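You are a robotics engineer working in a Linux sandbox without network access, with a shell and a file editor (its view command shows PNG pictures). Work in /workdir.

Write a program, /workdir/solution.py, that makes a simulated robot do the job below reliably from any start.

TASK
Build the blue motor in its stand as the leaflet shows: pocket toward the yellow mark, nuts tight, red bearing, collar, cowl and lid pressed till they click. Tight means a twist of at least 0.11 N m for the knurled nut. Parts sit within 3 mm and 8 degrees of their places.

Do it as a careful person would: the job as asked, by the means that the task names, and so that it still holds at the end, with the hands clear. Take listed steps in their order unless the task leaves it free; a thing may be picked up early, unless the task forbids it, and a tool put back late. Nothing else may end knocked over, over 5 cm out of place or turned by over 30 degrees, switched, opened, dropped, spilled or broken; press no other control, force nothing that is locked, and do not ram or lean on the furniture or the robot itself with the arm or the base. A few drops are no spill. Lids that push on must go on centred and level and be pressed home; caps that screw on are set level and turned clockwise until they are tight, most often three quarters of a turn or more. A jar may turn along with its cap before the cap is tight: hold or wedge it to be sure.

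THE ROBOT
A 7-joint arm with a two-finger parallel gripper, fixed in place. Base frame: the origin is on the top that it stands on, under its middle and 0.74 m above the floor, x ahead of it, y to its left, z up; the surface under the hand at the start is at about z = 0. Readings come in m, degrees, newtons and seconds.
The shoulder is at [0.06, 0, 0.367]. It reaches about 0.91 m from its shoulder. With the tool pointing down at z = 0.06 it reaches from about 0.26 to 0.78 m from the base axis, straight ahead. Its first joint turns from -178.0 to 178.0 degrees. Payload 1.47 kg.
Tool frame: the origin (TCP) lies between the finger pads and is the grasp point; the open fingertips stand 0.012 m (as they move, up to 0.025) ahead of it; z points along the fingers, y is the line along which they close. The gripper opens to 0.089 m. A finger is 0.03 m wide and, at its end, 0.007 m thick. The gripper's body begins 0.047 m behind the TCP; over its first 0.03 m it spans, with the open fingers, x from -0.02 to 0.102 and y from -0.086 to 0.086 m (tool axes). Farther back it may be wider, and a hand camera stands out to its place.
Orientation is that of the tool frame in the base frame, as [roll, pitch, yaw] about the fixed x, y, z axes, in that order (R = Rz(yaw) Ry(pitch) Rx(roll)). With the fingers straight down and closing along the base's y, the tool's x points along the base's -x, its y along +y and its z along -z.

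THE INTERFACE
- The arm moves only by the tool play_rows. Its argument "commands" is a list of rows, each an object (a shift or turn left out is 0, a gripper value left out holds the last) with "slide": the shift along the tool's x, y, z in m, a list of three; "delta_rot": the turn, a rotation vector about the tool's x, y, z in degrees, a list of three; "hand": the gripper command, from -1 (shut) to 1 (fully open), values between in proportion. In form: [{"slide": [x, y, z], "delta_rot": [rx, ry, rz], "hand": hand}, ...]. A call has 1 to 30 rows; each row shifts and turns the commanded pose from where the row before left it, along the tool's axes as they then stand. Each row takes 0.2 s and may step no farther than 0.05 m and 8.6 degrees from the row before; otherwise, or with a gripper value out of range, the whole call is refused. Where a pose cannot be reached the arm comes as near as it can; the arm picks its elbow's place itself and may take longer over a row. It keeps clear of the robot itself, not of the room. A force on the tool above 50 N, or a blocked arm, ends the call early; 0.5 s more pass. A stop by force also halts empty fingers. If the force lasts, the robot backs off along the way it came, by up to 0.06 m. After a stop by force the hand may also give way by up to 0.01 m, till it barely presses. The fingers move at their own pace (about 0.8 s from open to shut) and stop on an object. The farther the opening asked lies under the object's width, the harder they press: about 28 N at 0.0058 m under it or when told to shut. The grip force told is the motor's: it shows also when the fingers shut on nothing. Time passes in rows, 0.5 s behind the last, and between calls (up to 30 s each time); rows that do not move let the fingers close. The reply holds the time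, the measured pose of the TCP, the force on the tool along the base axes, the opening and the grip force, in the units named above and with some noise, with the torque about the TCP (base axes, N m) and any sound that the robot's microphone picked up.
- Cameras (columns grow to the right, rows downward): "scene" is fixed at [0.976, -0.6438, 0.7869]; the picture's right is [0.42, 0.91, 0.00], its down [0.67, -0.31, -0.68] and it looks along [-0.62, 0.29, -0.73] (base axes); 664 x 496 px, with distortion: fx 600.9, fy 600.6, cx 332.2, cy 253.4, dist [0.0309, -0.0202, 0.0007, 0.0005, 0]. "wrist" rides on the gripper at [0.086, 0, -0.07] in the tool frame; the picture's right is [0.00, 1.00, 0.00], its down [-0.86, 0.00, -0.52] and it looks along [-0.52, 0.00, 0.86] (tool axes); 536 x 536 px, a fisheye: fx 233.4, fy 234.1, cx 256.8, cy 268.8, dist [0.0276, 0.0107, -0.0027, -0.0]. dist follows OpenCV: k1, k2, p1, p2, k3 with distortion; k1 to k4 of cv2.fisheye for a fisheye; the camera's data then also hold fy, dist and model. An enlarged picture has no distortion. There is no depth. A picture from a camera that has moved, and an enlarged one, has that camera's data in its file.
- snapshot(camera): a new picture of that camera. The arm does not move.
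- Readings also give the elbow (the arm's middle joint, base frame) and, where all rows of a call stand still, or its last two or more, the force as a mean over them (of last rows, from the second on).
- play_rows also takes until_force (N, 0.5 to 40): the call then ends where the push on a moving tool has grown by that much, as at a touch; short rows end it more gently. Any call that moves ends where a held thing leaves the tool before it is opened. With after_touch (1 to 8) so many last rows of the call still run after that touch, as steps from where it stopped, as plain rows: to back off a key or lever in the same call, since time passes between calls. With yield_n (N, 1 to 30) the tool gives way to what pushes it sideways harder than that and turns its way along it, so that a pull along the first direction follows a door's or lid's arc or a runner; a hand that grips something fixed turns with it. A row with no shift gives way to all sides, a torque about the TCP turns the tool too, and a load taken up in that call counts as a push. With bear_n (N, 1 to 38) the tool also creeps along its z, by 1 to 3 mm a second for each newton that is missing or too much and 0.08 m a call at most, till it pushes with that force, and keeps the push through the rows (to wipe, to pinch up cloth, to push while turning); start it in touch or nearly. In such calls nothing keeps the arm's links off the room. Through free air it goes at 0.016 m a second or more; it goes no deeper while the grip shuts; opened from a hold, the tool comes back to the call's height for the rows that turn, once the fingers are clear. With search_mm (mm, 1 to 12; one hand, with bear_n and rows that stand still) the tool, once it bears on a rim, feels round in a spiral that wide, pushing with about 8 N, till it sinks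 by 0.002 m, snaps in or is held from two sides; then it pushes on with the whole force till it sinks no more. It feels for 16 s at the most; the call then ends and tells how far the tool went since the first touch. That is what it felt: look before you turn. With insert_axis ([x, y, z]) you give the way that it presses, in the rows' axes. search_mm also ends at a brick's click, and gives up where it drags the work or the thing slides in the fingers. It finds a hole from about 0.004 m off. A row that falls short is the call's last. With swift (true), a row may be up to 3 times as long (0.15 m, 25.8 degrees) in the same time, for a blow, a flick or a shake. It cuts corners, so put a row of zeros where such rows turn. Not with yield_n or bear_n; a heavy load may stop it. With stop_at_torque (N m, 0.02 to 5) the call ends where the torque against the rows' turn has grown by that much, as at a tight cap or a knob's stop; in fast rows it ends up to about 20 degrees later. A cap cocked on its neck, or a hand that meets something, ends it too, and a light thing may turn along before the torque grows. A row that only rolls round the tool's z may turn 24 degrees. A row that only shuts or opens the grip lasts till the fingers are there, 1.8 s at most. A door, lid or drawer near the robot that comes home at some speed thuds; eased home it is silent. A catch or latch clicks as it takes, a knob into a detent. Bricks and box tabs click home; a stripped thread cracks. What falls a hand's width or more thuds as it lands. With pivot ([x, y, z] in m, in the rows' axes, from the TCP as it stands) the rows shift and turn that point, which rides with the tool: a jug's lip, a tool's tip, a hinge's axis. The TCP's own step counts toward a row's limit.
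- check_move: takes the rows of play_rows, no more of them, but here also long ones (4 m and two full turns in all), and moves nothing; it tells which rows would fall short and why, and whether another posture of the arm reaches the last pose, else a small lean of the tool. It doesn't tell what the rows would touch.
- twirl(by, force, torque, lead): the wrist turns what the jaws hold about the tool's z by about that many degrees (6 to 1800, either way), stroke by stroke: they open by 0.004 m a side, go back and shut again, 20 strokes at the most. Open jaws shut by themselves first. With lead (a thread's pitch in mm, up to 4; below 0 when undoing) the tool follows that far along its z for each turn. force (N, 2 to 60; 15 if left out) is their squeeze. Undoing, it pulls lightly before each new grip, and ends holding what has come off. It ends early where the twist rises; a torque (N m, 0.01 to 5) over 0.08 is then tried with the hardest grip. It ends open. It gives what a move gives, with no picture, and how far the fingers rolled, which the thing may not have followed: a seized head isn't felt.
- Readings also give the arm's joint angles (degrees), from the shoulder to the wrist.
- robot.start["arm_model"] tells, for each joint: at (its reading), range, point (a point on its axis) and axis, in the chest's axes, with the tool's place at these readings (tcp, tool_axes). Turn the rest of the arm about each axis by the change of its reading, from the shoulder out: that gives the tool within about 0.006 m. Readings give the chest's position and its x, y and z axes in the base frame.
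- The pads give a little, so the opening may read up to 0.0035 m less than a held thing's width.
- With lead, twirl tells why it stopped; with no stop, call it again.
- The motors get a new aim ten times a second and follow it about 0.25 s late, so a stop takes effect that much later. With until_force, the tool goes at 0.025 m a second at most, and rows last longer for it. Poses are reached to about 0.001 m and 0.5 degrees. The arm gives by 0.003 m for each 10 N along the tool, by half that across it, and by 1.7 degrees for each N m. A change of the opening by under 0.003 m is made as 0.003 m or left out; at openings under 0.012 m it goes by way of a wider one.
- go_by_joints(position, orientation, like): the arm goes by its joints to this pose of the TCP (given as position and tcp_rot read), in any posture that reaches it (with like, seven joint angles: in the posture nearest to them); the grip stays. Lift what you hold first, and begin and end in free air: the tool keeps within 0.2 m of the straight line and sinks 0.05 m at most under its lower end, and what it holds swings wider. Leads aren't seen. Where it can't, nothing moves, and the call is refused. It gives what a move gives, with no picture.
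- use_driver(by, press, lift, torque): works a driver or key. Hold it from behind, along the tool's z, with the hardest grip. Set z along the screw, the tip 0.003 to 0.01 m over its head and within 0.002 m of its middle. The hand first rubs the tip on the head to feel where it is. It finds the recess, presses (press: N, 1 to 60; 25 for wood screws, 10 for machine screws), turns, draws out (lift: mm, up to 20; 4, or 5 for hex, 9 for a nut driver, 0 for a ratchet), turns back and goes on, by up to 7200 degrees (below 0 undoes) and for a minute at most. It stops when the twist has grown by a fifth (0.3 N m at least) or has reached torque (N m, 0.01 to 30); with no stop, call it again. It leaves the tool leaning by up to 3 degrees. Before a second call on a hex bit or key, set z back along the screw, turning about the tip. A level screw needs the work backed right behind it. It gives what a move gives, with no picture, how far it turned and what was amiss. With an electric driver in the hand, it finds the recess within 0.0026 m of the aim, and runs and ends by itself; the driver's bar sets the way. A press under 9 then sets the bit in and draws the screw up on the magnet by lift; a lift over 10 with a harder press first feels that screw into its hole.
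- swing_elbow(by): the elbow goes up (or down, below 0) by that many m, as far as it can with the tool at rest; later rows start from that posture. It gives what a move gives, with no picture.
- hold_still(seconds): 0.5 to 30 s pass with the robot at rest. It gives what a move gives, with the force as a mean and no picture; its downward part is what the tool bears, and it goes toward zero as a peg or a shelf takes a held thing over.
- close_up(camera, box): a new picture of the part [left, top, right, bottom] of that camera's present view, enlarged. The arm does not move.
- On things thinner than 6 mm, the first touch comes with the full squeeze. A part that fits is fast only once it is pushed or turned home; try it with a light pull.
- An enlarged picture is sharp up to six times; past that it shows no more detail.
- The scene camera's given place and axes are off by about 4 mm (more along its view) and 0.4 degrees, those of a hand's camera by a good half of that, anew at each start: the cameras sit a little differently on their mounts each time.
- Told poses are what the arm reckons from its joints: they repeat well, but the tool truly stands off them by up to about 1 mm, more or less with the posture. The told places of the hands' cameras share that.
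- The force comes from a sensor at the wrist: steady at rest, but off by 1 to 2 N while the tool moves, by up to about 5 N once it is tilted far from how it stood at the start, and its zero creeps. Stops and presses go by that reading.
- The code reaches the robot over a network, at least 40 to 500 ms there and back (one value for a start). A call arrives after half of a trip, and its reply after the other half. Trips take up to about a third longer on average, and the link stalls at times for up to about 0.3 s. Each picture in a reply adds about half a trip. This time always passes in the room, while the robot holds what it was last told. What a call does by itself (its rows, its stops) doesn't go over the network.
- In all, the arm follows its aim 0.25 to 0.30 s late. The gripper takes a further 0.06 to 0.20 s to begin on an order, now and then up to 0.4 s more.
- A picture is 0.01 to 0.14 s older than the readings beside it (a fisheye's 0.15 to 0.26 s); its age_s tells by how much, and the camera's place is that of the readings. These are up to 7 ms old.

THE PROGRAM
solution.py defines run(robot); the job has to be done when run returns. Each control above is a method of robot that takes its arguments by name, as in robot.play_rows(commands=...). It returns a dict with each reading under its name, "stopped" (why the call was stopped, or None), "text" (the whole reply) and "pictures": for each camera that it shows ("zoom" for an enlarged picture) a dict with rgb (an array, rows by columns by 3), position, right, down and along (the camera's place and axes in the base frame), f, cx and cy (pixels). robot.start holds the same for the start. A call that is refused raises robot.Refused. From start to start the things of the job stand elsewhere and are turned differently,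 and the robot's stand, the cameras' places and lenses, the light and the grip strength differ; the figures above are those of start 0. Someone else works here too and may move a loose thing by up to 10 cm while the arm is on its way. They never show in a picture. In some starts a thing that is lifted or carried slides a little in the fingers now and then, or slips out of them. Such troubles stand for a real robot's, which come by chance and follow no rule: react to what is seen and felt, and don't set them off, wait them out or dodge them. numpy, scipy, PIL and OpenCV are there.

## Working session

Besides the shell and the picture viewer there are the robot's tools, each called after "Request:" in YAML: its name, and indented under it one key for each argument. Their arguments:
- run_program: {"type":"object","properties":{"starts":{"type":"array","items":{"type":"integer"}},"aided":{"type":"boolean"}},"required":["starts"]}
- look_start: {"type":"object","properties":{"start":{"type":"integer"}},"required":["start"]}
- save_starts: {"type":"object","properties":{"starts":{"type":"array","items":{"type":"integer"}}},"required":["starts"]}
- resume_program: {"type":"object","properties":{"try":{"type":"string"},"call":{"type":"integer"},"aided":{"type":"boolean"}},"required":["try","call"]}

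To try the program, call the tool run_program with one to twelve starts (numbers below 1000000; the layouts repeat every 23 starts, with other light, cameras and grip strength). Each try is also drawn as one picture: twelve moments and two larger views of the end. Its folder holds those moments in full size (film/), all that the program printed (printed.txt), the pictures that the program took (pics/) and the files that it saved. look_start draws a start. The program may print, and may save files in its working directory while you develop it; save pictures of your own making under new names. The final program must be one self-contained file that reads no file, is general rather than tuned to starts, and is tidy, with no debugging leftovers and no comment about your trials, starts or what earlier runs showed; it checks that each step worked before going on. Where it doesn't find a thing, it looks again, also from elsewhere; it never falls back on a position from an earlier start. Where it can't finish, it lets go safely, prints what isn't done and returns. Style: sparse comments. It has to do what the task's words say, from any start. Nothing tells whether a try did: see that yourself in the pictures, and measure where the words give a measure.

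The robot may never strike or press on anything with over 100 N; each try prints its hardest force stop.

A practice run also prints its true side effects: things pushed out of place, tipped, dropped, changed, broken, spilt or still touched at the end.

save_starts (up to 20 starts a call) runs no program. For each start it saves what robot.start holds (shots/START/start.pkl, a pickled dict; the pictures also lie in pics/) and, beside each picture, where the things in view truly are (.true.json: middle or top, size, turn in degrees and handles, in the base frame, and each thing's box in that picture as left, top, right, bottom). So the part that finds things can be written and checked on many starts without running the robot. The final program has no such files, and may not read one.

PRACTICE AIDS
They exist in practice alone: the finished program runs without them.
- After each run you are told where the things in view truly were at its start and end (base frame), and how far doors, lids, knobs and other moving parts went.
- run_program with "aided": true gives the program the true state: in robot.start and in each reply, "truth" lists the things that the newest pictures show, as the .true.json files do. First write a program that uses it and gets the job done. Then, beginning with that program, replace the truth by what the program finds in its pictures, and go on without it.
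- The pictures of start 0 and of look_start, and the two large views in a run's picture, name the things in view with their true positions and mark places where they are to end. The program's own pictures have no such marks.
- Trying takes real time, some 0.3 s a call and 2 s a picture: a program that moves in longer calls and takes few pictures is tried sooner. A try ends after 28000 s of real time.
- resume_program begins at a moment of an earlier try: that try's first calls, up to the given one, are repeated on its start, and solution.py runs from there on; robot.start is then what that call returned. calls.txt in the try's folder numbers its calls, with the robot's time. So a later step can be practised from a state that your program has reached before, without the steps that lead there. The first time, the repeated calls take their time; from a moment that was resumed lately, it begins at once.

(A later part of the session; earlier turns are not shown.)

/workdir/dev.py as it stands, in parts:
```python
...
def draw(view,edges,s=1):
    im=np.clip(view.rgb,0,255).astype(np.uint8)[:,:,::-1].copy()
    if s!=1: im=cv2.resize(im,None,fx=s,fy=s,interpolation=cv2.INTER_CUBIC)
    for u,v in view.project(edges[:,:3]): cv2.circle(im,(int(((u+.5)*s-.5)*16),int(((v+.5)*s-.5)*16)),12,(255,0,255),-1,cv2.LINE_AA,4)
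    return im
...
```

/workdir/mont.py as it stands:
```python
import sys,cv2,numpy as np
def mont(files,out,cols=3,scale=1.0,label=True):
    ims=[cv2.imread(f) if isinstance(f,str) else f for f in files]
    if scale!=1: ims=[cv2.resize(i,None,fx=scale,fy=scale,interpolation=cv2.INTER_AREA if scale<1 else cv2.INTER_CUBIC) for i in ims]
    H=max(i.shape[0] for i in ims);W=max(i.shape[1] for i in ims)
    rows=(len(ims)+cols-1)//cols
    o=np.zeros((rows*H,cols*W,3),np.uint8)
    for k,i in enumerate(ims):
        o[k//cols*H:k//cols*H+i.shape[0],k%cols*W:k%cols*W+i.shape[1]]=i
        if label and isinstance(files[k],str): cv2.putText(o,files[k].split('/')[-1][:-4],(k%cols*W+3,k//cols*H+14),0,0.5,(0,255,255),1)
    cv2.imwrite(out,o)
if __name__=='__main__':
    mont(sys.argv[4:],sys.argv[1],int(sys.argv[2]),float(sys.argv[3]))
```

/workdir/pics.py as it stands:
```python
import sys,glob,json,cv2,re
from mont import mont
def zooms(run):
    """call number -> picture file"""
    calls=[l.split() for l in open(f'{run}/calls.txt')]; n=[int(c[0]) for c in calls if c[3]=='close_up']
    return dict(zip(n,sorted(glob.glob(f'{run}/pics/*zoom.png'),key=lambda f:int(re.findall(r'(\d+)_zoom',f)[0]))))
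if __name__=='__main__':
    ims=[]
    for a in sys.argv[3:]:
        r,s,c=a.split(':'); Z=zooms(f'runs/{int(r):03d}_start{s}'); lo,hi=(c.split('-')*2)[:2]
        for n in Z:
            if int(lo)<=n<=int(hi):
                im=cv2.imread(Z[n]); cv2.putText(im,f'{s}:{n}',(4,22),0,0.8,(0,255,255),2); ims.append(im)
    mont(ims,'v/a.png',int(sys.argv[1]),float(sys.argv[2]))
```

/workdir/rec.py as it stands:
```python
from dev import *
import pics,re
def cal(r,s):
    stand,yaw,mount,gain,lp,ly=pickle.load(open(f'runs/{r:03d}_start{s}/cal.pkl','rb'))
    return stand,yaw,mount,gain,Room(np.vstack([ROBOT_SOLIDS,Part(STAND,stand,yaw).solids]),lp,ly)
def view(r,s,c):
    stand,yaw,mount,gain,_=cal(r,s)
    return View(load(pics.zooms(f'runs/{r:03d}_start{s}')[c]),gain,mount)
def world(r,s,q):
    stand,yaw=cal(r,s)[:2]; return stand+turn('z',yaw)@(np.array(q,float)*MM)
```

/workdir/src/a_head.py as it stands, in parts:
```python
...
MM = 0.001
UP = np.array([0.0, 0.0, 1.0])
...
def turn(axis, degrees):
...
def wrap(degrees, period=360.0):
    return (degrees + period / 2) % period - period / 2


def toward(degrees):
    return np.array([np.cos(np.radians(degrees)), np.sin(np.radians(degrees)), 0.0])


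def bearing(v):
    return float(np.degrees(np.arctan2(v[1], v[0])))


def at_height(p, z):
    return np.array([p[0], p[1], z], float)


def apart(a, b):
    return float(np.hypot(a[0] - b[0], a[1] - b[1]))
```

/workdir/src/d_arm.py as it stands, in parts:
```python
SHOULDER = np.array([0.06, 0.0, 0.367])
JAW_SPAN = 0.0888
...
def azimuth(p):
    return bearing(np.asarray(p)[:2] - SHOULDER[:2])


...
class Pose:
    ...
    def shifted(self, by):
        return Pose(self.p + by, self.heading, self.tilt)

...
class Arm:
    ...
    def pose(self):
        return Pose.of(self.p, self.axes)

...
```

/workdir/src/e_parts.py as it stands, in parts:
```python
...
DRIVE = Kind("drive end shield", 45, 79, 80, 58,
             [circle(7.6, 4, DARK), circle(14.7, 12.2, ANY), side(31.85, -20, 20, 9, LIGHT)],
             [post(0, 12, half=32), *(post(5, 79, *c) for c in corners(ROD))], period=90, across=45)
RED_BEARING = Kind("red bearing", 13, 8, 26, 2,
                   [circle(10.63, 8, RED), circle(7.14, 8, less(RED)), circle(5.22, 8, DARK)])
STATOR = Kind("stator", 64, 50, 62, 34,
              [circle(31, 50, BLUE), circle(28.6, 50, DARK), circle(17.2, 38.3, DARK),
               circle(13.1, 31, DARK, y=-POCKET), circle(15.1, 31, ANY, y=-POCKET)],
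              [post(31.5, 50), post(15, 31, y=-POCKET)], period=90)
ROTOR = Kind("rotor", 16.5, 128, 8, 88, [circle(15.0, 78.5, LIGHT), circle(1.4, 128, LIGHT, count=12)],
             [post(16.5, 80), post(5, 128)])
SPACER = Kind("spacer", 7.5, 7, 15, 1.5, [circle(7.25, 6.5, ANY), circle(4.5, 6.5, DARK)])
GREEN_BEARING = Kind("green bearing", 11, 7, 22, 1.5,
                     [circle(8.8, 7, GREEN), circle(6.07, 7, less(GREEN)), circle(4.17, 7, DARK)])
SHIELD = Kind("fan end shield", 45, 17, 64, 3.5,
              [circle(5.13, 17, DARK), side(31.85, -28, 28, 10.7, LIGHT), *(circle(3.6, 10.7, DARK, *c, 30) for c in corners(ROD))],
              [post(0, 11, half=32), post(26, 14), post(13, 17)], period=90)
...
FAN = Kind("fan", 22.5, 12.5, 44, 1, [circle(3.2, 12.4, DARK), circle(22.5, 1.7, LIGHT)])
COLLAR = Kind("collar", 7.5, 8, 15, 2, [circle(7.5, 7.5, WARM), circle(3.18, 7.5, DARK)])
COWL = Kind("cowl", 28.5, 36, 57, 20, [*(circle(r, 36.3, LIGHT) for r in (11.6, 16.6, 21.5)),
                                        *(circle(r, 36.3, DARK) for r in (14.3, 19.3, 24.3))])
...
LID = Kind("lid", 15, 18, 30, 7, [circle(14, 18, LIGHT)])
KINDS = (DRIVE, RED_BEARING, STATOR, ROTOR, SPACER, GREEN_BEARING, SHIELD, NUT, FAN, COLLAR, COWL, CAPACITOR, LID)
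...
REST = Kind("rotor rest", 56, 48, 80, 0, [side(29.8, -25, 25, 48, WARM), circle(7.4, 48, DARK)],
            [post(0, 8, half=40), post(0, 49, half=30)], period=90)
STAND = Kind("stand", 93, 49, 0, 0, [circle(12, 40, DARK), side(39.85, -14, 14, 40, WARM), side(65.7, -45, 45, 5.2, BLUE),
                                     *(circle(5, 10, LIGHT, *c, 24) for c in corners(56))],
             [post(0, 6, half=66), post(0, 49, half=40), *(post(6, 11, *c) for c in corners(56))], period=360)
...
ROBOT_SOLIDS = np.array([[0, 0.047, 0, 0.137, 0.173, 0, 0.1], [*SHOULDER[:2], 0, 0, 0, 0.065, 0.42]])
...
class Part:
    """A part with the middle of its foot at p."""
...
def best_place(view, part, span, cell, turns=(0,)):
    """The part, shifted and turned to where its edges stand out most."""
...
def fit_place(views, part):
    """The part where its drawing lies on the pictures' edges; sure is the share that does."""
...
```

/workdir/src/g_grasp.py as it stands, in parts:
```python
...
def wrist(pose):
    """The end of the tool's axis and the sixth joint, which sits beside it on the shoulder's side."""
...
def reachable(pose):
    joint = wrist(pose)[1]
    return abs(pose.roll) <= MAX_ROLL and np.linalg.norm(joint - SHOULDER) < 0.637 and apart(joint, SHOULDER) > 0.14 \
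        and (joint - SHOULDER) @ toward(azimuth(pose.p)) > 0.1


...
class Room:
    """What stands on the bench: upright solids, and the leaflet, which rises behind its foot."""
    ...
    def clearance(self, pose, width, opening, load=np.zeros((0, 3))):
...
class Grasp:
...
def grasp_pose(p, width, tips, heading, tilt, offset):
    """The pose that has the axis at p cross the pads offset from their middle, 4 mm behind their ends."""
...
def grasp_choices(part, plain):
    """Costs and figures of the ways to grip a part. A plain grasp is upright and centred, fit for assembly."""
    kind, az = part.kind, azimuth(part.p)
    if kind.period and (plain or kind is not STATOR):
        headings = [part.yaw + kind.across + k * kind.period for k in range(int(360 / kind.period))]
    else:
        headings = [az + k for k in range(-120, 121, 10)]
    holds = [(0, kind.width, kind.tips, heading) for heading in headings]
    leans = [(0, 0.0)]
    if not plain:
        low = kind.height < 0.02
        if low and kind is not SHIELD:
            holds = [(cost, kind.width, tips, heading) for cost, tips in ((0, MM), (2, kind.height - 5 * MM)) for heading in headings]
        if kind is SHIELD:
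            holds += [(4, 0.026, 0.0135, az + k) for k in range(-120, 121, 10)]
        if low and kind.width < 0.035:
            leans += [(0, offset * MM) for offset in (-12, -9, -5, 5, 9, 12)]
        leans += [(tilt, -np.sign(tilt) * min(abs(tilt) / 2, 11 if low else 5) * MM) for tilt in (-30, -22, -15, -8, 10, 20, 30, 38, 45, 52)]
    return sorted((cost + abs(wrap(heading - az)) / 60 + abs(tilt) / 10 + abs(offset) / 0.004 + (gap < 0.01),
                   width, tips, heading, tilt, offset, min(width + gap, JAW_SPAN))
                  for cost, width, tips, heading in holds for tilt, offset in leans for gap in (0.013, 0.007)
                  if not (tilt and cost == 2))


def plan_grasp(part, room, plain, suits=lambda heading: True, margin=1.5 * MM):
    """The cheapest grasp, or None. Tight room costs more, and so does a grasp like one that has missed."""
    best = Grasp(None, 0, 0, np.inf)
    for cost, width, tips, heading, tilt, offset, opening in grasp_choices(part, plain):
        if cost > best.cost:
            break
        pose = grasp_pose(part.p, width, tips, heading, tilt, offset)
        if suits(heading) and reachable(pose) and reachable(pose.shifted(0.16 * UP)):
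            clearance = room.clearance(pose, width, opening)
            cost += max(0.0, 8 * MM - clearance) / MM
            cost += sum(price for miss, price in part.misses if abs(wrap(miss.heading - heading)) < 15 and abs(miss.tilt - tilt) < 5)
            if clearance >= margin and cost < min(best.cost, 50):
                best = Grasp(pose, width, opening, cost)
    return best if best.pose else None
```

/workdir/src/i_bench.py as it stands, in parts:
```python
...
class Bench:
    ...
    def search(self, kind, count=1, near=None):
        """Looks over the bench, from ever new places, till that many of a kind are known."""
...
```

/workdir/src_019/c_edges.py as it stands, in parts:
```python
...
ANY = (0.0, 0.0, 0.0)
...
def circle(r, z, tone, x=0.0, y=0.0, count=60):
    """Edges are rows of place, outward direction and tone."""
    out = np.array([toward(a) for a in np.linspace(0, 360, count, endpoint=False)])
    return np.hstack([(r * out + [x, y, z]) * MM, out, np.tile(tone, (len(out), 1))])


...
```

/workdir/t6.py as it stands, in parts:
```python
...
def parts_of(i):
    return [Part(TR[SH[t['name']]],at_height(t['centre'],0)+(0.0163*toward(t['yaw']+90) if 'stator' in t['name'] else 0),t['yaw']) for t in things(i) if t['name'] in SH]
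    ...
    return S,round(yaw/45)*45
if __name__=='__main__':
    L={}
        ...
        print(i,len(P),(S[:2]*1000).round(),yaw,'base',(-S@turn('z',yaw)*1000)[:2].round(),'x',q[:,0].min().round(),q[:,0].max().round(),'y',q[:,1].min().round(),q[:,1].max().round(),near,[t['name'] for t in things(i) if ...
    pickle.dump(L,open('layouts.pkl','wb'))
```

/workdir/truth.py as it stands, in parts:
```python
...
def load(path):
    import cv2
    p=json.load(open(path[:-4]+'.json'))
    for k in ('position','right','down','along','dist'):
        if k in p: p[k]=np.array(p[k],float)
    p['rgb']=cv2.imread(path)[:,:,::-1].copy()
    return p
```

```bash
cd /workdir && cp -r src src_024 && python3 - <<'P'
import re
def sub(f,a,b):
    s=open(f).read(); assert s.count(a)==1,(f,a,s.count(a)); open(f,'w').write(s.replace(a,b))
g='src/g_grasp.py'
sub(g,'''    holds = [(0, kind.width, kind.tips, heading) for heading in headings]
    leans = [(0, 0.0)]
    if not plain:
        low = kind.height < 0.02
        if low and kind is not SHIELD:
            holds = [(cost, kind.width, tips, heading) for cost, tips in ((0, MM), (2, kind.height - 5 * MM)) for heading in headings]
        if kind is SHIELD:
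            holds += [(4, 0.026, 0.0135, az + k) for k in range(-120, 121, 10)]
        if low and kind.width < 0.035:
            leans += [(0, offset * MM) for offset in (-12, -9, -5, 5, 9, 12)]
        leans += [(tilt, -np.sign(tilt) * min(abs(tilt) / 2, 11 if low else 5) * MM) for tilt in (-30, -22, -15, -8, 10, 20, 30, 38, 45, 52)]
    return sorted((cost + abs(wrap(heading - az)) / 60 + abs(tilt) / 10 + abs(offset) / 0.004 + (gap < 0.01),
                   width, tips, heading, tilt, offset, min(width + gap, JAW_SPAN))
                  for cost, width, tips, heading in holds for tilt, offset in leans for gap in (0.013, 0.007)
                  if not (tilt and cost == 2))
''','''    holds = [(0, kind.tips, heading, kind.width) for heading in headings]
    leans = [(0, 0.0)]
    if not plain:
        low = kind.height < 0.02
        if kind is SHIELD:
            holds += [(abs(skew) / 4, kind.tips, heading + skew, kind.width + abs(skew) * 0.75 * MM)
                      for heading in headings for skew in (-20, -10, 10, 20)]
        elif low:
            holds = [(cost, tips, heading, kind.width) for cost, tips in ((0, MM), (2, kind.height - 5 * MM)) for heading in headings]
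        if low and kind.width < 0.035:
            leans += [(0, offset * MM) for offset in (-12, -9, -5, 5, 9, 12)]
        leans += [(tilt, -np.sign(tilt) * min(abs(tilt) / 2, 11 if low else 5) * MM)
                  for tilt in (-30, -22, -15, -8, 10, 20, 30, 38, 45, 52, 60)]
    return sorted((cost + abs(wrap(heading - az)) / 60 + abs(tilt) / 10 + abs(offset) / 0.004 + (gap < 0.01),
                   tips, heading, tilt, offset, min(span + gap, JAW_SPAN))
                  for cost, tips, heading, span in holds for tilt, offset in leans for gap in (0.013, 0.007)
                  if not (tilt and cost == 2))
''')
sub(g,'''    best = Grasp(None, 0, 0, np.inf)
    for cost, width, tips, heading, tilt, offset, opening in grasp_choices(part, plain):''','''    best, width = Grasp(None, 0, 0, np.inf), part.kind.width
    for cost, tips, heading, tilt, offset, opening in grasp_choices(part, plain):''')
P
cat > t7.py <<'P'
from t6 import *
import time
from multiprocessing import Pool
L=pickle.load(open('layouts.pkl','rb')); L[14]=(L[14][0],0); L[20]=(L[20][0],0)
Z={DRIVE:40,RED_BEARING:43,STATOR:47,ROTOR:12,SPACER:89,GREEN_BEARING:96,SHIELD:94,FAN:115,COLLAR:127,COWL:104}
def one(i):
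    S,yaw=L[i]; P=parts_of(i); t=time.time()
    rest=Part(REST,S+turn('z',yaw)@[0.16,0.065,0],yaw)
    def room(ps): return Room(np.vstack([ROBOT_SOLIDS,Part(STAND,S,yaw).solids,rest.solids]+[p.solids for p in ps]),S+0.215*toward(yaw+90),yaw)
    order=sorted(P,key=lambda p:KINDS.index(p.kind)); out=[]
    for k,p in enumerate(order):
        built=[Part(q.kind,at_height(S,Z[q.kind]*MM),yaw) for q in order[:k] if q.kind in Z]
        r=room(built+order[k+1:])
        g=plan_grasp(p,r,True)
        if g is None:
            s=f'{p.kind.name[:7]} r{apart(p.p,SHOULDER):.2f}'
            g=plan_grasp(p,r,False)
            s+=' NONE' if g is None else f' t{g.pose.tilt} h{g.pose.roll:.0f} c{r.clearance(g.pose,g.width,g.opening)*1000:.0f}'+(' skew %.0f'%wrap(g.pose.heading-p.yaw,90) if p.kind is SHIELD else '')
            out.append(s)
    return f'{i} '+'; '.join(out)
if __name__=='__main__':
    print('\n'.join(Pool(2).map(one,range(23))))
P
python3 t7.py
```

```text
0 stator r0.18 t-8 h0 c19; fan end r0.73 t10 h30 c25 skew 0; collar r0.31 t0 h31 c2
1 fan r0.71 t10 h0 c25; collar r0.47 t0 h-69 c6; cowl r0.78 t20 h0 c25
2 drive e r0.21 t-8 h-24 c80; spacer r0.49 NONE; green b r0.74 t10 h10 c10; fan end r0.83 NONE; fan r0.75 t20 h0 c25; collar r0.73 t10 h0 c25
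3 stator r0.20 t-8 h0 c25; knurled r0.80 t30 h0 c25
4 rotor r0.85 t45 h0 c80; spacer r0.72 t10 h0 c25; fan end r0.75 t20 h-40 c25 skew 0; collar r0.79 t30 h0 c25
5 green b r0.73 t10 h0 c25; fan end r0.76 t20 h26 c25 skew 0; collar r0.38 NONE; cowl r0.82 t38 h0 c25
6 red bea r0.20 t-8 h0 c22; stator r0.13 t-22 h-20 c2; rotor r0.20 t-8 h0 c34; spacer r0.32 t0 h98 c5; knurled r0.19 t-8 h0 c10; fan r0.77 t20 h0 c25; cowl r0.73 t10 h0 c25
7 red bea r0.34 t0 h0 c8; stator r0.20 t-8 h0 c25; green b r0.80 t30 h0 c25; fan end r0.72 t10 h-20 c25 skew 0; knurled r0.42 NONE; collar r0.73 t10 h0 c25
8 cowl r0.79 t30 h0 c25
9 stator r0.42 t0 h0 c25; green b r0.45 t0 h-78 c6; fan end r0.76 t20 h-16 c25 skew 0; knurled r0.48 t0 h-59 c8; fan r0.77 t20 h0 c25
10 fan end r0.80 t30 h13 c25 skew 0; knurled r0.42 t0 h69 c2; fan r0.78 t20 h0 c25
11 drive e r0.21 t-8 h39 c72; fan r0.71 t10 h0 c25; cowl r0.84 t45 h0 c25; capacit r0.45 t-8 h-120 c7
12 rotor r0.78 t20 h0 c56; fan r0.76 t20 h0 c8; cowl r0.75 t20 h0 c25
13 red bea r0.16 t-15 h0 c25; stator r0.20 t-8 h0 c25; knurled r0.51 t0 h39 c3; knurled r0.77 t20 h-30 c9; collar r0.50 t0 h-39 c3; cowl r0.75 t10 h0 c25
14 stator r0.20 t-8 h0 c25; cowl r0.81 t30 h0 c25; capacit r0.13 t-22 h0 c25
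15 spacer r0.55 t0 h-49 c7; fan r0.36 t30 h40 c10; collar r0.73 t10 h0 c25; cowl r0.81 t30 h0 c25
16 drive e r0.21 t-8 h-32 c69; spacer r0.35 t38 h30 c3; collar r0.37 t0 h-118 c8
17 fan end r0.73 t10 h44 c25 skew 0; knurled r0.47 t0 h89 c7; fan r0.82 t38 h0 c17; cowl r0.73 t10 h0 c25
18 red bea r0.25 t-8 h-10 c3; fan end r0.78 t30 h12 c25 skew 0; collar r0.71 t0 h0 c25
19 rotor r0.82 t30 h0 c66; knurled r0.73 t10 h0 c25; collar r0.73 t10 h0 c25; cowl r0.84 t45 h-20 c11
20 red bea r0.44 t0 h-109 c7; stator r0.14 t-22 h0 c25; rotor r0.78 t20 h0 c80; green b r0.82 t38 h0 c25; fan r0.78 t30 h0 c25
21 spacer r0.54 t0 h-10 c6; fan r0.74 t10 h0 c20; cowl r0.77 t20 h0 c25
22 red bea r0.17 t-15 h-10 c11; rotor r0.72 t10 h0 c80; knurled r0.53 t0 h10 c3; fan r0.75 t20 h0 c25; collar r0.71 t0 h0 c22; cowl r0.79 t30 h0 c25
```

```bash
cd /workdir && grep -n "twirl" runs/023_start0/log.txt | cut -c1-330 | head -8; cat runs/025_start4/printed.txt | head -30 | cut -c1-300; cat exp4.py
```

```text
81:[397]    * twirl {'by': 1800, 'lead': 0.8, 'torque': 0.15, 'force': 15} mean force: [0.02, 0.34, 0.22] | fingers rolled: 1090.0 | strokes: 7
82:[398]    * twirl {'by': 1800, 'lead': 0.8, 'torque': 0.15, 'force': 15} mean force: [0.04, 0.39, 0.31] | fingers rolled: 1120.0 | strokes: 7
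83:[399]    * twirl {'by': 1800, 'lead': 0.8, 'torque': 0.15, 'force': 15} mean force: [0.1, 0.26, 0.24] | fingers rolled: 55.0 | strokes: 2 | stopped: the twist at the wrist rose to the torque asked for
84:[400]    * twirl {'by': 1800, 'lead': 0.8, 'torque': 0.15, 'force': 15} mean force: [0.01, 0.08, 0.32] | fingers rolled: 2.0 | strokes: 2 | stopped: the twist at the wrist rose to the torque asked for
92:[435]    * twirl {'by': 1800, 'lead': 0.8, 'torque': 0.15, 'force': 15} mean force: [0.24, 0.18, 0.34] | fingers rolled: 1140.0 | strokes: 7
93:[436]    * twirl {'by': 1800, 'lead': 0.8, 'torque': 0.15, 'force': 15} mean force: [-0.21, 0.13, 0.3] | fingers rolled: 974.0 | strokes: 8 | stopped: the twist at the wrist rose to the torque asked for
94:[437]    * twirl {'by': 1800, 'lead': 0.8, 'torque': 0.15, 'force': 15} mean force: [-0.15, 0.12, 0.56] | fingers rolled: 104.0 | strokes: 5 | stopped: the twist at the wrist rose to the torque asked for
104:[479]    * twirl {'by': 1800, 'lead': 0.8, 'torque': 0.15, 'force': 15} mean force: [-0.21, 0.08, 0.5] | fingers rolled: 1090.0 | strokes: 7
[372.8 373.5 145. ] [-179.8    0.3   45.6] w 15.6 [-1.01, 0.44, 2.48] None None
[371.7 371.8 144.8] [ 1.791e+02  1.000e-01 -1.449e+02] w 24.8 [0.52, 0.06, -0.39] 1090.0 None
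[372.2 373.2 146.7] [-1.799e+02 -1.000e-01  3.460e+01] w 0.0 [1.31, 0.12, 1.5] 180.0 the grip shut on nothing
[372.4 373.4 146.8] [-1.799e+02 -1.000e-01  3.460e+01] w 0.0 [0.65, -0.03, 0.38] 0.0 the jaws are shut, and hold nothing


def run(robot):
    a=Arm(robot)
    def say(r): print(np.round(a.p*1000,1),np.round(r['tcp_rot'],1),'w %.1f'%(a.opening*1000),r.get('mean force'),r.get('fingers rolled'),r['stopped'])
    say(a.reply)
    for _ in range(3): say(a.twirl(by=1800, lead=0.8, torque=0.15, force=15))
```

```bash
cd /workdir && cat > t19.py <<'P'
from t7 import *
i=2
S,yaw=L[i]; P=parts_of(i)
rest=Part(REST,S+turn('z',yaw)@[0.16,0.065,0],yaw)
def room(ps): return Room(np.vstack([ROBOT_SOLIDS,Part(STAND,S,yaw).solids,rest.solids]+[p.solids for p in ps]),S+0.215*toward(yaw+90),yaw)
p=[x for x in P if x.kind is SHIELD][0]
print(S,yaw,p.p,p.yaw,azimuth(p.p),[(q.kind.name,((q.p-p.p)*1000).round()) for q in P if apart(q.p,p.p)<0.15])
r=room([q for q in P if KINDS.index(q.kind)>KINDS.index(SHIELD)])
for cost,tips,h,tilt,off,op in grasp_choices(p,False):
    pose=grasp_pose(p.p,p.kind.width,tips,h,tilt,off)
    d=np.linalg.norm(wrist(pose)[1]-SHOULDER)
    if d<0.655 and op>0.075: print('%.1f h%.0f t%d op%.0f d%.3f %.3f c%.0f'%(cost,pose.roll,tilt,op*1000,d,np.linalg.norm(wrist(pose.shifted(0.16*UP))[1]-SHOULDER),r.clearance(pose,0.064,op)*1000))
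P
python3 t19.py; grep -n "twirl\|bear" runs/025_start4/calls.txt | tail -5
```

```text
[0.546 0.124 0.   ] 0 [0.875 0.134 0.   ] -105.0 9.336873846654354 [('green bearing', array([-80., -39.,   0.])), ('fan end shield', array([0., 0., 0.])), ('collar', array([-86., -83.,   0.]))]
7.0 h-24 t38 op77 d0.651 0.626 c25
7.7 h-24 t45 op77 d0.641 0.609 c23
8.4 h-25 t52 op77 d0.634 0.597 c7
9.2 h-25 t60 op77 d0.630 0.587 c0
9.3 h-14 t38 op84 d0.645 0.618 c25
10.0 h-14 t45 op84 d0.635 0.601 c23
10.3 h-14 t38 op79 d0.645 0.618 c25
10.3 h-34 t45 op84 d0.651 0.623 c24
10.7 h-14 t52 op84 d0.630 0.589 c7
11.0 h-14 t45 op79 d0.635 0.601 c23
11.0 h-35 t52 op84 d0.644 0.611 c9
11.3 h-34 t45 op79 d0.651 0.623 c24
11.5 h-14 t60 op84 d0.628 0.580 c0
11.6 h-4 t38 op89 d0.642 0.614 c25
11.7 h-14 t52 op79 d0.630 0.589 c7
11.8 h-35 t60 op84 d0.640 0.601 c0
12.0 h-35 t52 op79 d0.644 0.611 c9
12.3 h-4 t45 op89 d0.633 0.597 c25
12.5 h-14 t60 op79 d0.628 0.580 c0
12.6 h-4 t38 op86 d0.642 0.614 c25
12.8 h-35 t60 op79 d0.640 0.601 c0
13.0 h-4 t52 op89 d0.629 0.585 c19
13.3 h-4 t45 op86 d0.633 0.597 c25
13.8 h-4 t60 op89 d0.631 0.579 c3
14.0 h-4 t52 op86 d0.629 0.585 c19
14.8 h-4 t60 op86 d0.631 0.579 c3
407:407 631.2 s twirl
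408:408 658.2 s twirl
409:409 660.4 s twirl
```

```bash
cd /workdir && cat >> t19.py <<'P'
print(plan_grasp(p,r,False))
print(one(2))
pose=grasp_pose(p.p,0.064,p.kind.tips,-15,52,-0.011); print(pose,reachable(pose),reachable(pose.shifted(0.16*UP)),wrist(pose),wrist(pose.shifted(0.16*UP)))
P
python3 t19.py | tail -4; sed -n 95,130p src/g_grasp.py
```

```text
14.8 h-4 t60 op86 d0.631 0.579 c3
Grasp(pose=Pose(p=array([0.869, 0.136, 0.028]), heading=-15.0, tilt=52), width=np.float64(0.064), opening=np.float64(0.077), cost=np.float64(9.116166317177589))
2 drive e r0.21 t-8 h-24 c80; spacer r0.49 NONE; green b r0.74 t10 h10 c10; fan end r0.83 NONE; fan r0.75 t20 h0 c25; collar r0.73 t10 h0 c25
Pose(p=array([0.869, 0.136, 0.028]), heading=-15, tilt=52) True True (array([0.681, 0.186, 0.18 ]), array([0.642, 0.128, 0.151])) (array([0.681, 0.186, 0.34 ]), array([0.636, 0.141, 0.299]))
        headings = [part.yaw + kind.across + k * kind.period for k in range(int(360 / kind.period))]
    else:
        headings = [az + k for k in range(-120, 121, 10)]
    holds = [(0, kind.tips, heading, kind.width) for heading in headings]
    leans = [(0, 0.0)]
    if not plain:
        low = kind.height < 0.02
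        if kind is SHIELD:
            holds += [(abs(skew) / 4, kind.tips, heading + skew, kind.width + abs(skew) * 0.75 * MM)
                      for heading in headings for skew in (-20, -10, 10, 20)]
        elif low:
            holds = [(cost, tips, heading, kind.width) for cost, tips in ((0, MM), (2, kind.height - 5 * MM)) for heading in headings]
        if low and kind.width < 0.035:
            leans += [(0, offset * MM) for offset in (-12, -9, -5, 5, 9, 12)]
        leans += [(tilt, -np.sign(tilt) * min(abs(tilt) / 2, 11 if low else 5) * MM)
                  for tilt in (-30, -22, -15, -8, 10, 20, 30, 38, 45, 52, 60)]
    return sorted((cost + abs(wrap(heading - az)) / 60 + abs(tilt) / 10 + abs(offset) / 0.004 + (gap < 0.01),
                   tips, heading, tilt, offset, min(span + gap, JAW_SPAN))
                  for cost, tips, heading, span in holds for tilt, offset in leans for gap in (0.013, 0.007)
                  if not (tilt and cost == 2))


def plan_grasp(part, room, plain, suits=lambda heading: True, margin=1.5 * MM):
    """The cheapest grasp, or None. Tight room costs more, and so does a grasp like one that has missed."""
    best, width = Grasp(None, 0, 0, np.inf), part.kind.width
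    for cost, tips, heading, tilt, offset, opening in grasp_choices(part, plain):
        if cost > best.cost:
            break
        pose = grasp_pose(part.p, width, tips, heading, tilt, offset)
        if suits(heading) and reachable(pose) and reachable(pose.shifted(0.16 * UP)):
            clearance = room.clearance(pose, width, opening)
            cost += max(0.0, 8 * MM - clearance) / MM
            cost += sum(price for miss, price in part.misses if abs(wrap(miss.heading - heading)) < 15 and abs(miss.tilt - tilt) < 5)
            if clearance >= margin and cost < min(best.cost, 50):
                best = Grasp(pose, width, opening, cost)
    return best if best.pose else None
```

```bash
cd /workdir && grep -n "in hand" runs/02[34]_start*/log.txt | grep "lid" | sed 's/runs.//; s/.log.txt//' | cut -c1-200; grep -h "in hand" runs/02[34]_start*/log.txt | python3 -c "
import sys,re,collections,numpy as np
D=collections.defaultdict(list)
for l in sys.stdin:
    m=re.search(r'in hand (.{3,5}) d \[(.*?)\] q ([\d.]+)',l); D[m[1]].append([*map(float,m[2].split()),float(m[3])])
for k,v in D.items():
    v=np.array(v); print(k,len(v),'dx',np.sort(v[:,0]).round(1)[[0,1,len(v)//2,-2,-1]],'dy',np.sort(v[:,1]).round(1)[[0,1,len(v)//2,-2,-1]],'q',np.sort(v[:,3])[[0,1,len(v)//2]])
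"
```

```text
023_start0:160:[692]   in hand lid d [0.8 1.1 0. ] yaw -0.0 q 0.55 [-114.9  -84.7    0. ] w 29.7 TRUE [-114.5  -85.2    9. ] z[0.0, 0.018] tilt0 yaw14.0
023_start0:161:[695]   in hand lid d [2.2 1.3 0. ] yaw -0.0 q 0.58 [ -1.1 -49.6 157.7] w 29.7 TRUE [ -0.5 -50.1 167. ] z[0.157, 0.176] tilt0 yaw-21.0
024_start11:159:[722]   in hand lid d [2.  1.6 0. ] q 0.57 [ -1.5 -47.7 156.1] w 29.7 TRUE [ -1.5 -49.5 165. ] z[0.156, 0.174] tilt0 yaw-128.0
024_start19:155:[707]   in hand lid d [ 2.7 -0.1 -0. ] q 0.53 [  0.2 -50.3 158.1] w 30.0 TRUE [ -0.3 -50.4 167. ] z[0.158, 0.176] tilt0 yaw-105.0
024_start19:161:[733]   in hand lid d [-2.1 -0.3  0. ] q 0.53 [  0.8 -50.3 157.2] w 30.0 TRUE [  1.1 -50.4 170. ] z[0.161, 0.179] tilt0 yaw179.0
024_start20:162:[756]   in hand lid d [-0.4 -0.9  0. ] q 0.57 [  0.8 -49.2 157.1] w 30.0 TRUE [  0.4 -47.6 167. ] z[0.158, 0.176] tilt0 yaw-90.0
024_start6:165:[743]   in hand lid d [-0.2 -0.7 -0. ] q 0.53 [ -1.6 -49.1 156.9] w 29.7 TRUE [ -1.7 -50.3 166. ] z[0.157, 0.175] tilt0 yaw-98.0
024_start7:155:[700]   in hand lid d [1.6 1.2 0. ] q 0.53 [ -1.3 -49.3 157.6] w 29.7 TRUE [ -0.8 -50.3 167. ] z[0.158, 0.176] tilt0 yaw-129.0
024_start8:144:[649]   in hand lid d [ 1.2 -0.7  0. ] q 0.58 [  3.1 -48.2 157.7] w 30.0 TRUE [  3.  -48.8 167. ] z[0.158, 0.176] tilt0 yaw-27.0Traceback (most recent call last):
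  File "<string>", line 5, in <module>
    m=re.search(r'in hand (.{3,5}) d \[(.*?)\] q ([\d.]+)',l); D[m[1]].append([*map(float,m[2].split()),float(m[3])])
                                                                 ~^^^
TypeError: 'NoneType' object is not subscriptable
```

```bash
cd /workdir && python3 pics.py 3 0.5 24:19:707 24:19:733 24:11:722 24:20:756 24:7:700 24:8:649; cat > ih.py <<'P'
import sys,re,collections,numpy as np,glob
D=collections.defaultdict(list)
for f in sum((glob.glob(f'runs/{a}_start*/log.txt') for a in sys.argv[1:]),[]):
  for l in open(f):
    m=re.search(r'in hand (.+?) d \[(.*?)\] q ([\d.]+)',l)
    if m: D[m[1]].append([*map(float,m[2].split()),float(m[3])])
for k,v in D.items():
    v=np.array(v); i=[0,min(1,len(v)-1),len(v)//2,max(len(v)-2,0),-1]; print(k,len(v),'dx',np.sort(v[:,0]).round(1)[i],'dy',np.sort(v[:,1]).round(1)[i],'q',np.sort(v[:,3])[i[:3]])
P
python3 ih.py 024
```

```text
drive 12 dx [-1.5 -0.4  0.1  1.6  2.1] dy [-1.5 -1.5 -0.   1.2  1.6] q [0.75 0.76 0.86]
red b 12 dx [-1.5 -0.8  0.2  0.5  0.8] dy [-1.6 -1.3 -0.2  0.5  1.8] q [0.71 0.72 0.77]
stato 10 dx [-2.2 -1.8 -0.3  0.9  1. ] dy [-1.3 -0.8  0.1  0.7  1.6] q [0.49 0.51 0.56]
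rotor 9 dx [-0.9 -0.6  0.1  0.9  1. ] dy [-1.7 -1.4 -0.2  0.5  1. ] q [0.54 0.56 0.6 ]
space 9 dx [-0.9 -0.7 -0.1  0.7  1.5] dy [-1.4 -1.2 -0.2  0.6  1.5] q [0.58 0.63 0.7 ]
green 9 dx [-0.6 -0.6 -0.1  0.2  0.9] dy [-1.6 -1.3 -0.5  0.6  1.4] q [0.66 0.69 0.76]
fan e 8 dx [-1.9 -0.7 -0.4 -0.1  0.4] dy [-1.3 -0.7 -0.3  0.6  1.3] q [0.79 0.87 0.96]
knurl 29 dx [-1.3 -1.1 -0.4  1.6  2. ] dy [-1.5 -1.4 -0.3  1.6  1.8] q [0.89 0.9  1.  ]
fan 7 dx [-0.5 -0.   0.1  0.7  0.9] dy [-1.2 -1.1 -0.4  0.9  1.5] q [0.81 0.81 0.82]
colla 7 dx [-0.7 -0.6 -0.2  0.4  0.6] dy [-1.4 -0.9 -0.6  0.5  1.4] q [0.58 0.72 0.78]
cowl 6 dx [-0.4 -0.2 -0.1  0.2  0.3] dy [-1.4 -0.5 -0.3  0.7  1.3] q [0.89 0.91 0.94]
capac 6 dx [-1.9 -0.8  0.6  0.8  1. ] dy [-0.8 -0.7 -0.3  0.9  1.7] q [0.66 0.68 0.72]
lid 7 dx [-2.1 -0.4  1.2  2.   2.7] dy [-0.9 -0.7 -0.3  1.2  1.6] q [0.53 0.53 0.53]
```

View /workdir/v/a.png

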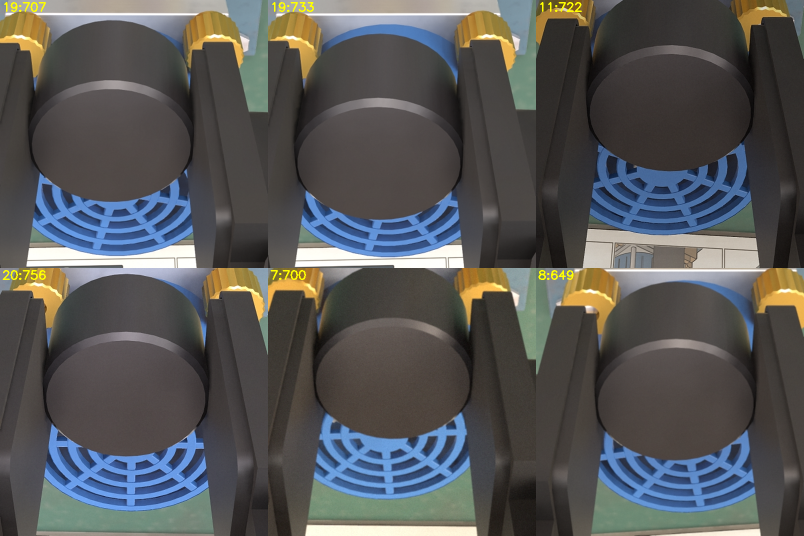

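```bash
cd /workdir && for s in 11 19 20 6 7 8 4 14; do echo -n "$s: "; grep -h "in hand" runs/024_start$s/log.txt | sed 's/.*in hand \(...\).* d \[\(.*\)\] q.*/\1 \2/' | awk '{printf "%s %s/%s  ", $1,$(NF-2),$(NF-1)}'; echo; done
cat > t20.py <<'P'
from rec import *
C=[(19,707,[0.2,-50.3,158.1]),(19,733,[0.8,-50.3,157.2]),(11,722,[-1.5,-47.7,156.1]),(20,756,[.8,-49.2,157.1]),(7,700,[-1.3,-49.3,157.6]),(8,649,[3.1,-48.2,157.7]),(6,743,[-1.6,-49.1,156.9])]
ims=[]
for name,E in dict(old=LID.edges,any=circle(14,18,ANY),two=np.vstack([circle(14,18,ANY),circle(15,17,ANY)]),three=np.vstack([circle(14,18,ANY),circle(15,17,ANY),circle(15,0,ANY)])).items():
    LID.edges=E; o=[]
    for s,c,q in C:
        v=view(24,s,c); p=Part(LID,world(24,s,q)); f=fit_place([v],best_place(v,p,6*MM,0.75*MM))
        h=bearing(v.origin-p.p); d=(f.p-p.p)@turn('z',h)*1000
        o.append('%.1f/%.1f q%.2f'%(d[0],-d[1],f.sure))
        if name=='three': ims.append(draw(v,f.edges))
    print(name,' | '.join(o))
mont(ims[:6],'v/a.png',3,0.6)
P
python3 t20.py
```

```text
11: dri -1.5/-1.5  red -0.3/-0.5  sta -0.1/1.6  rot -0.9/-0.7  spa -0.1/-0.2  gre -0.6/-0.5  fan -0.4/-0.5  knu -0.6/-0.2  knu -0.7/-0.4  knu -1.1/-0.2  knu -0.2/-0.2  fan -0./-0.4  col -0.5/-0.6  cow -0.4/-0.3  cap 0.8/1.7  lid 2./1.6  
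19: dri -0.1/1.  red 0.5/1.8  sta -2.2/0.1  rot 0.1/1.  spa 0.1/1.5  gre -0./1.4  fan -1.9/1.3  knu -1.1/1.6  knu -1.3/1.1  knu -1.1/1.8  knu 0.6/1.4  fan 0.9/1.5  col -0.2/1.4  cow -0.2/1.3  cap 1./-0.3  lid 2.7/-0.1  lid -2.1/-0.3  
20: dri -0.3/-0.  red 0.1/0.5  sta -0.7/0.4  rot -0.6/0.2  spa -0.6/0.6  gre -0.3/0.6  fan -0.4/0.6  knu -0.9/0.7  knu -0.6/0.5  knu -0.3/0.5  knu -0.4/0.3  fan 0.1/0.9  col -0.7/0.5  cow -0.2/0.7  cap -0.3/-0.8  lid -0.4/-0.9  
6: dri 1.6/-1.5  red 0.8/-1.6  sta -0.1/-1.3  rot -0.1/-1.4  spa -0.9/-1.2  gre 0.9/-1.6  fan -0.2/-1.3  knu -0.6/-1.4  knu 0.8/-1.4  knu 0.9/-1.5  knu 2./-1.4  fan 0.7/-1.2  col 0.4/-1.4  cow 0.2/-1.4  cap -1.9/-0.7  lid -0.2/-0.7  
7: dri 0.1/1.  red -0.3/-0.2  sta -0.5/-0.2  rot -0.4/0.  spa -0.1/-0.  gre -0.3/-0.4  fan 0.4/-0.3  knu -0.6/0.1  knu -0.2/-0.6  knu -0.5/-0.4  knu -0.1/-0.5  fan -0.5/-0.1  col -0.6/0.3  cow -0.1/-0.5  cap 0.6/0.9  lid 1.6/1.2  
8: dri -0.4/-1.1  red 0.2/-0.6  sta -0.4/-0.8  rot 0.6/-0.4  spa 0.1/-0.4  gre -0.1/-0.6  fan -0.7/-0.4  knu 0.4/-0.6  knu -0.6/-0.2  knu -0.4/-0.3  knu -0./-0.6  fan 0.4/-0.5  col 0.4/-0.6  cow 0.3/-0.5  cap -0.8/-0.6  lid 1.2/-0.7  
4: dri -0.1/1.6  red 0.2/0.5  sta -0.3/0.5  rot 0.4/0.5  spa 1.5/0.5  gre 0.2/0.4  fan -0.1/0.5  knu 1.6/0.1  
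14: dri 0.1/-0.  red -0.3/-0.9  sta 0.9/-0.5  rot 1./-0.2  spa -0.7/-0.5  gre -0.1/-0.7  fan -0.4/-0.7  knu 0.1/-1.2  knu 0.2/-0.9  knu -0.4/-0.9  knu -0.6/-0.8  fan 0.1/-1.1  col 0.6/-0.9  
old 2.6/-0.1 q0.50 | -2.1/-0.2 q0.52 | 2.0/1.5 q0.58 | -0.5/-1.0 q0.57 | 1.6/1.1 q0.53 | 1.2/-0.7 q0.55 | -0.2/-0.7 q0.57
any 1.3/-0.1 q0.97 | -7.4/-0.2 q0.37 | 0.8/1.5 q0.98 | -1.9/-1.0 q0.98 | 0.2/1.2 q0.98 | -0.2/-0.8 q1.00 | -1.5/-0.7 q0.97
two 1.3/-0.1 q0.97 | -4.8/-0.2 q0.64 | 0.8/1.5 q0.99 | -1.8/-1.0 q0.97 | 0.2/1.1 q0.97 | -0.2/-0.8 q0.97 | -1.5/-0.7 q0.97
three 1.3/-0.1 q0.82 | -4.8/-0.2 q0.43 | 0.8/1.5 q0.77 | -1.8/-1.0 q0.82 | 0.2/1.1 q0.77 | -0.2/-0.8 q0.82 | -1.5/-0.7 q0.84
```

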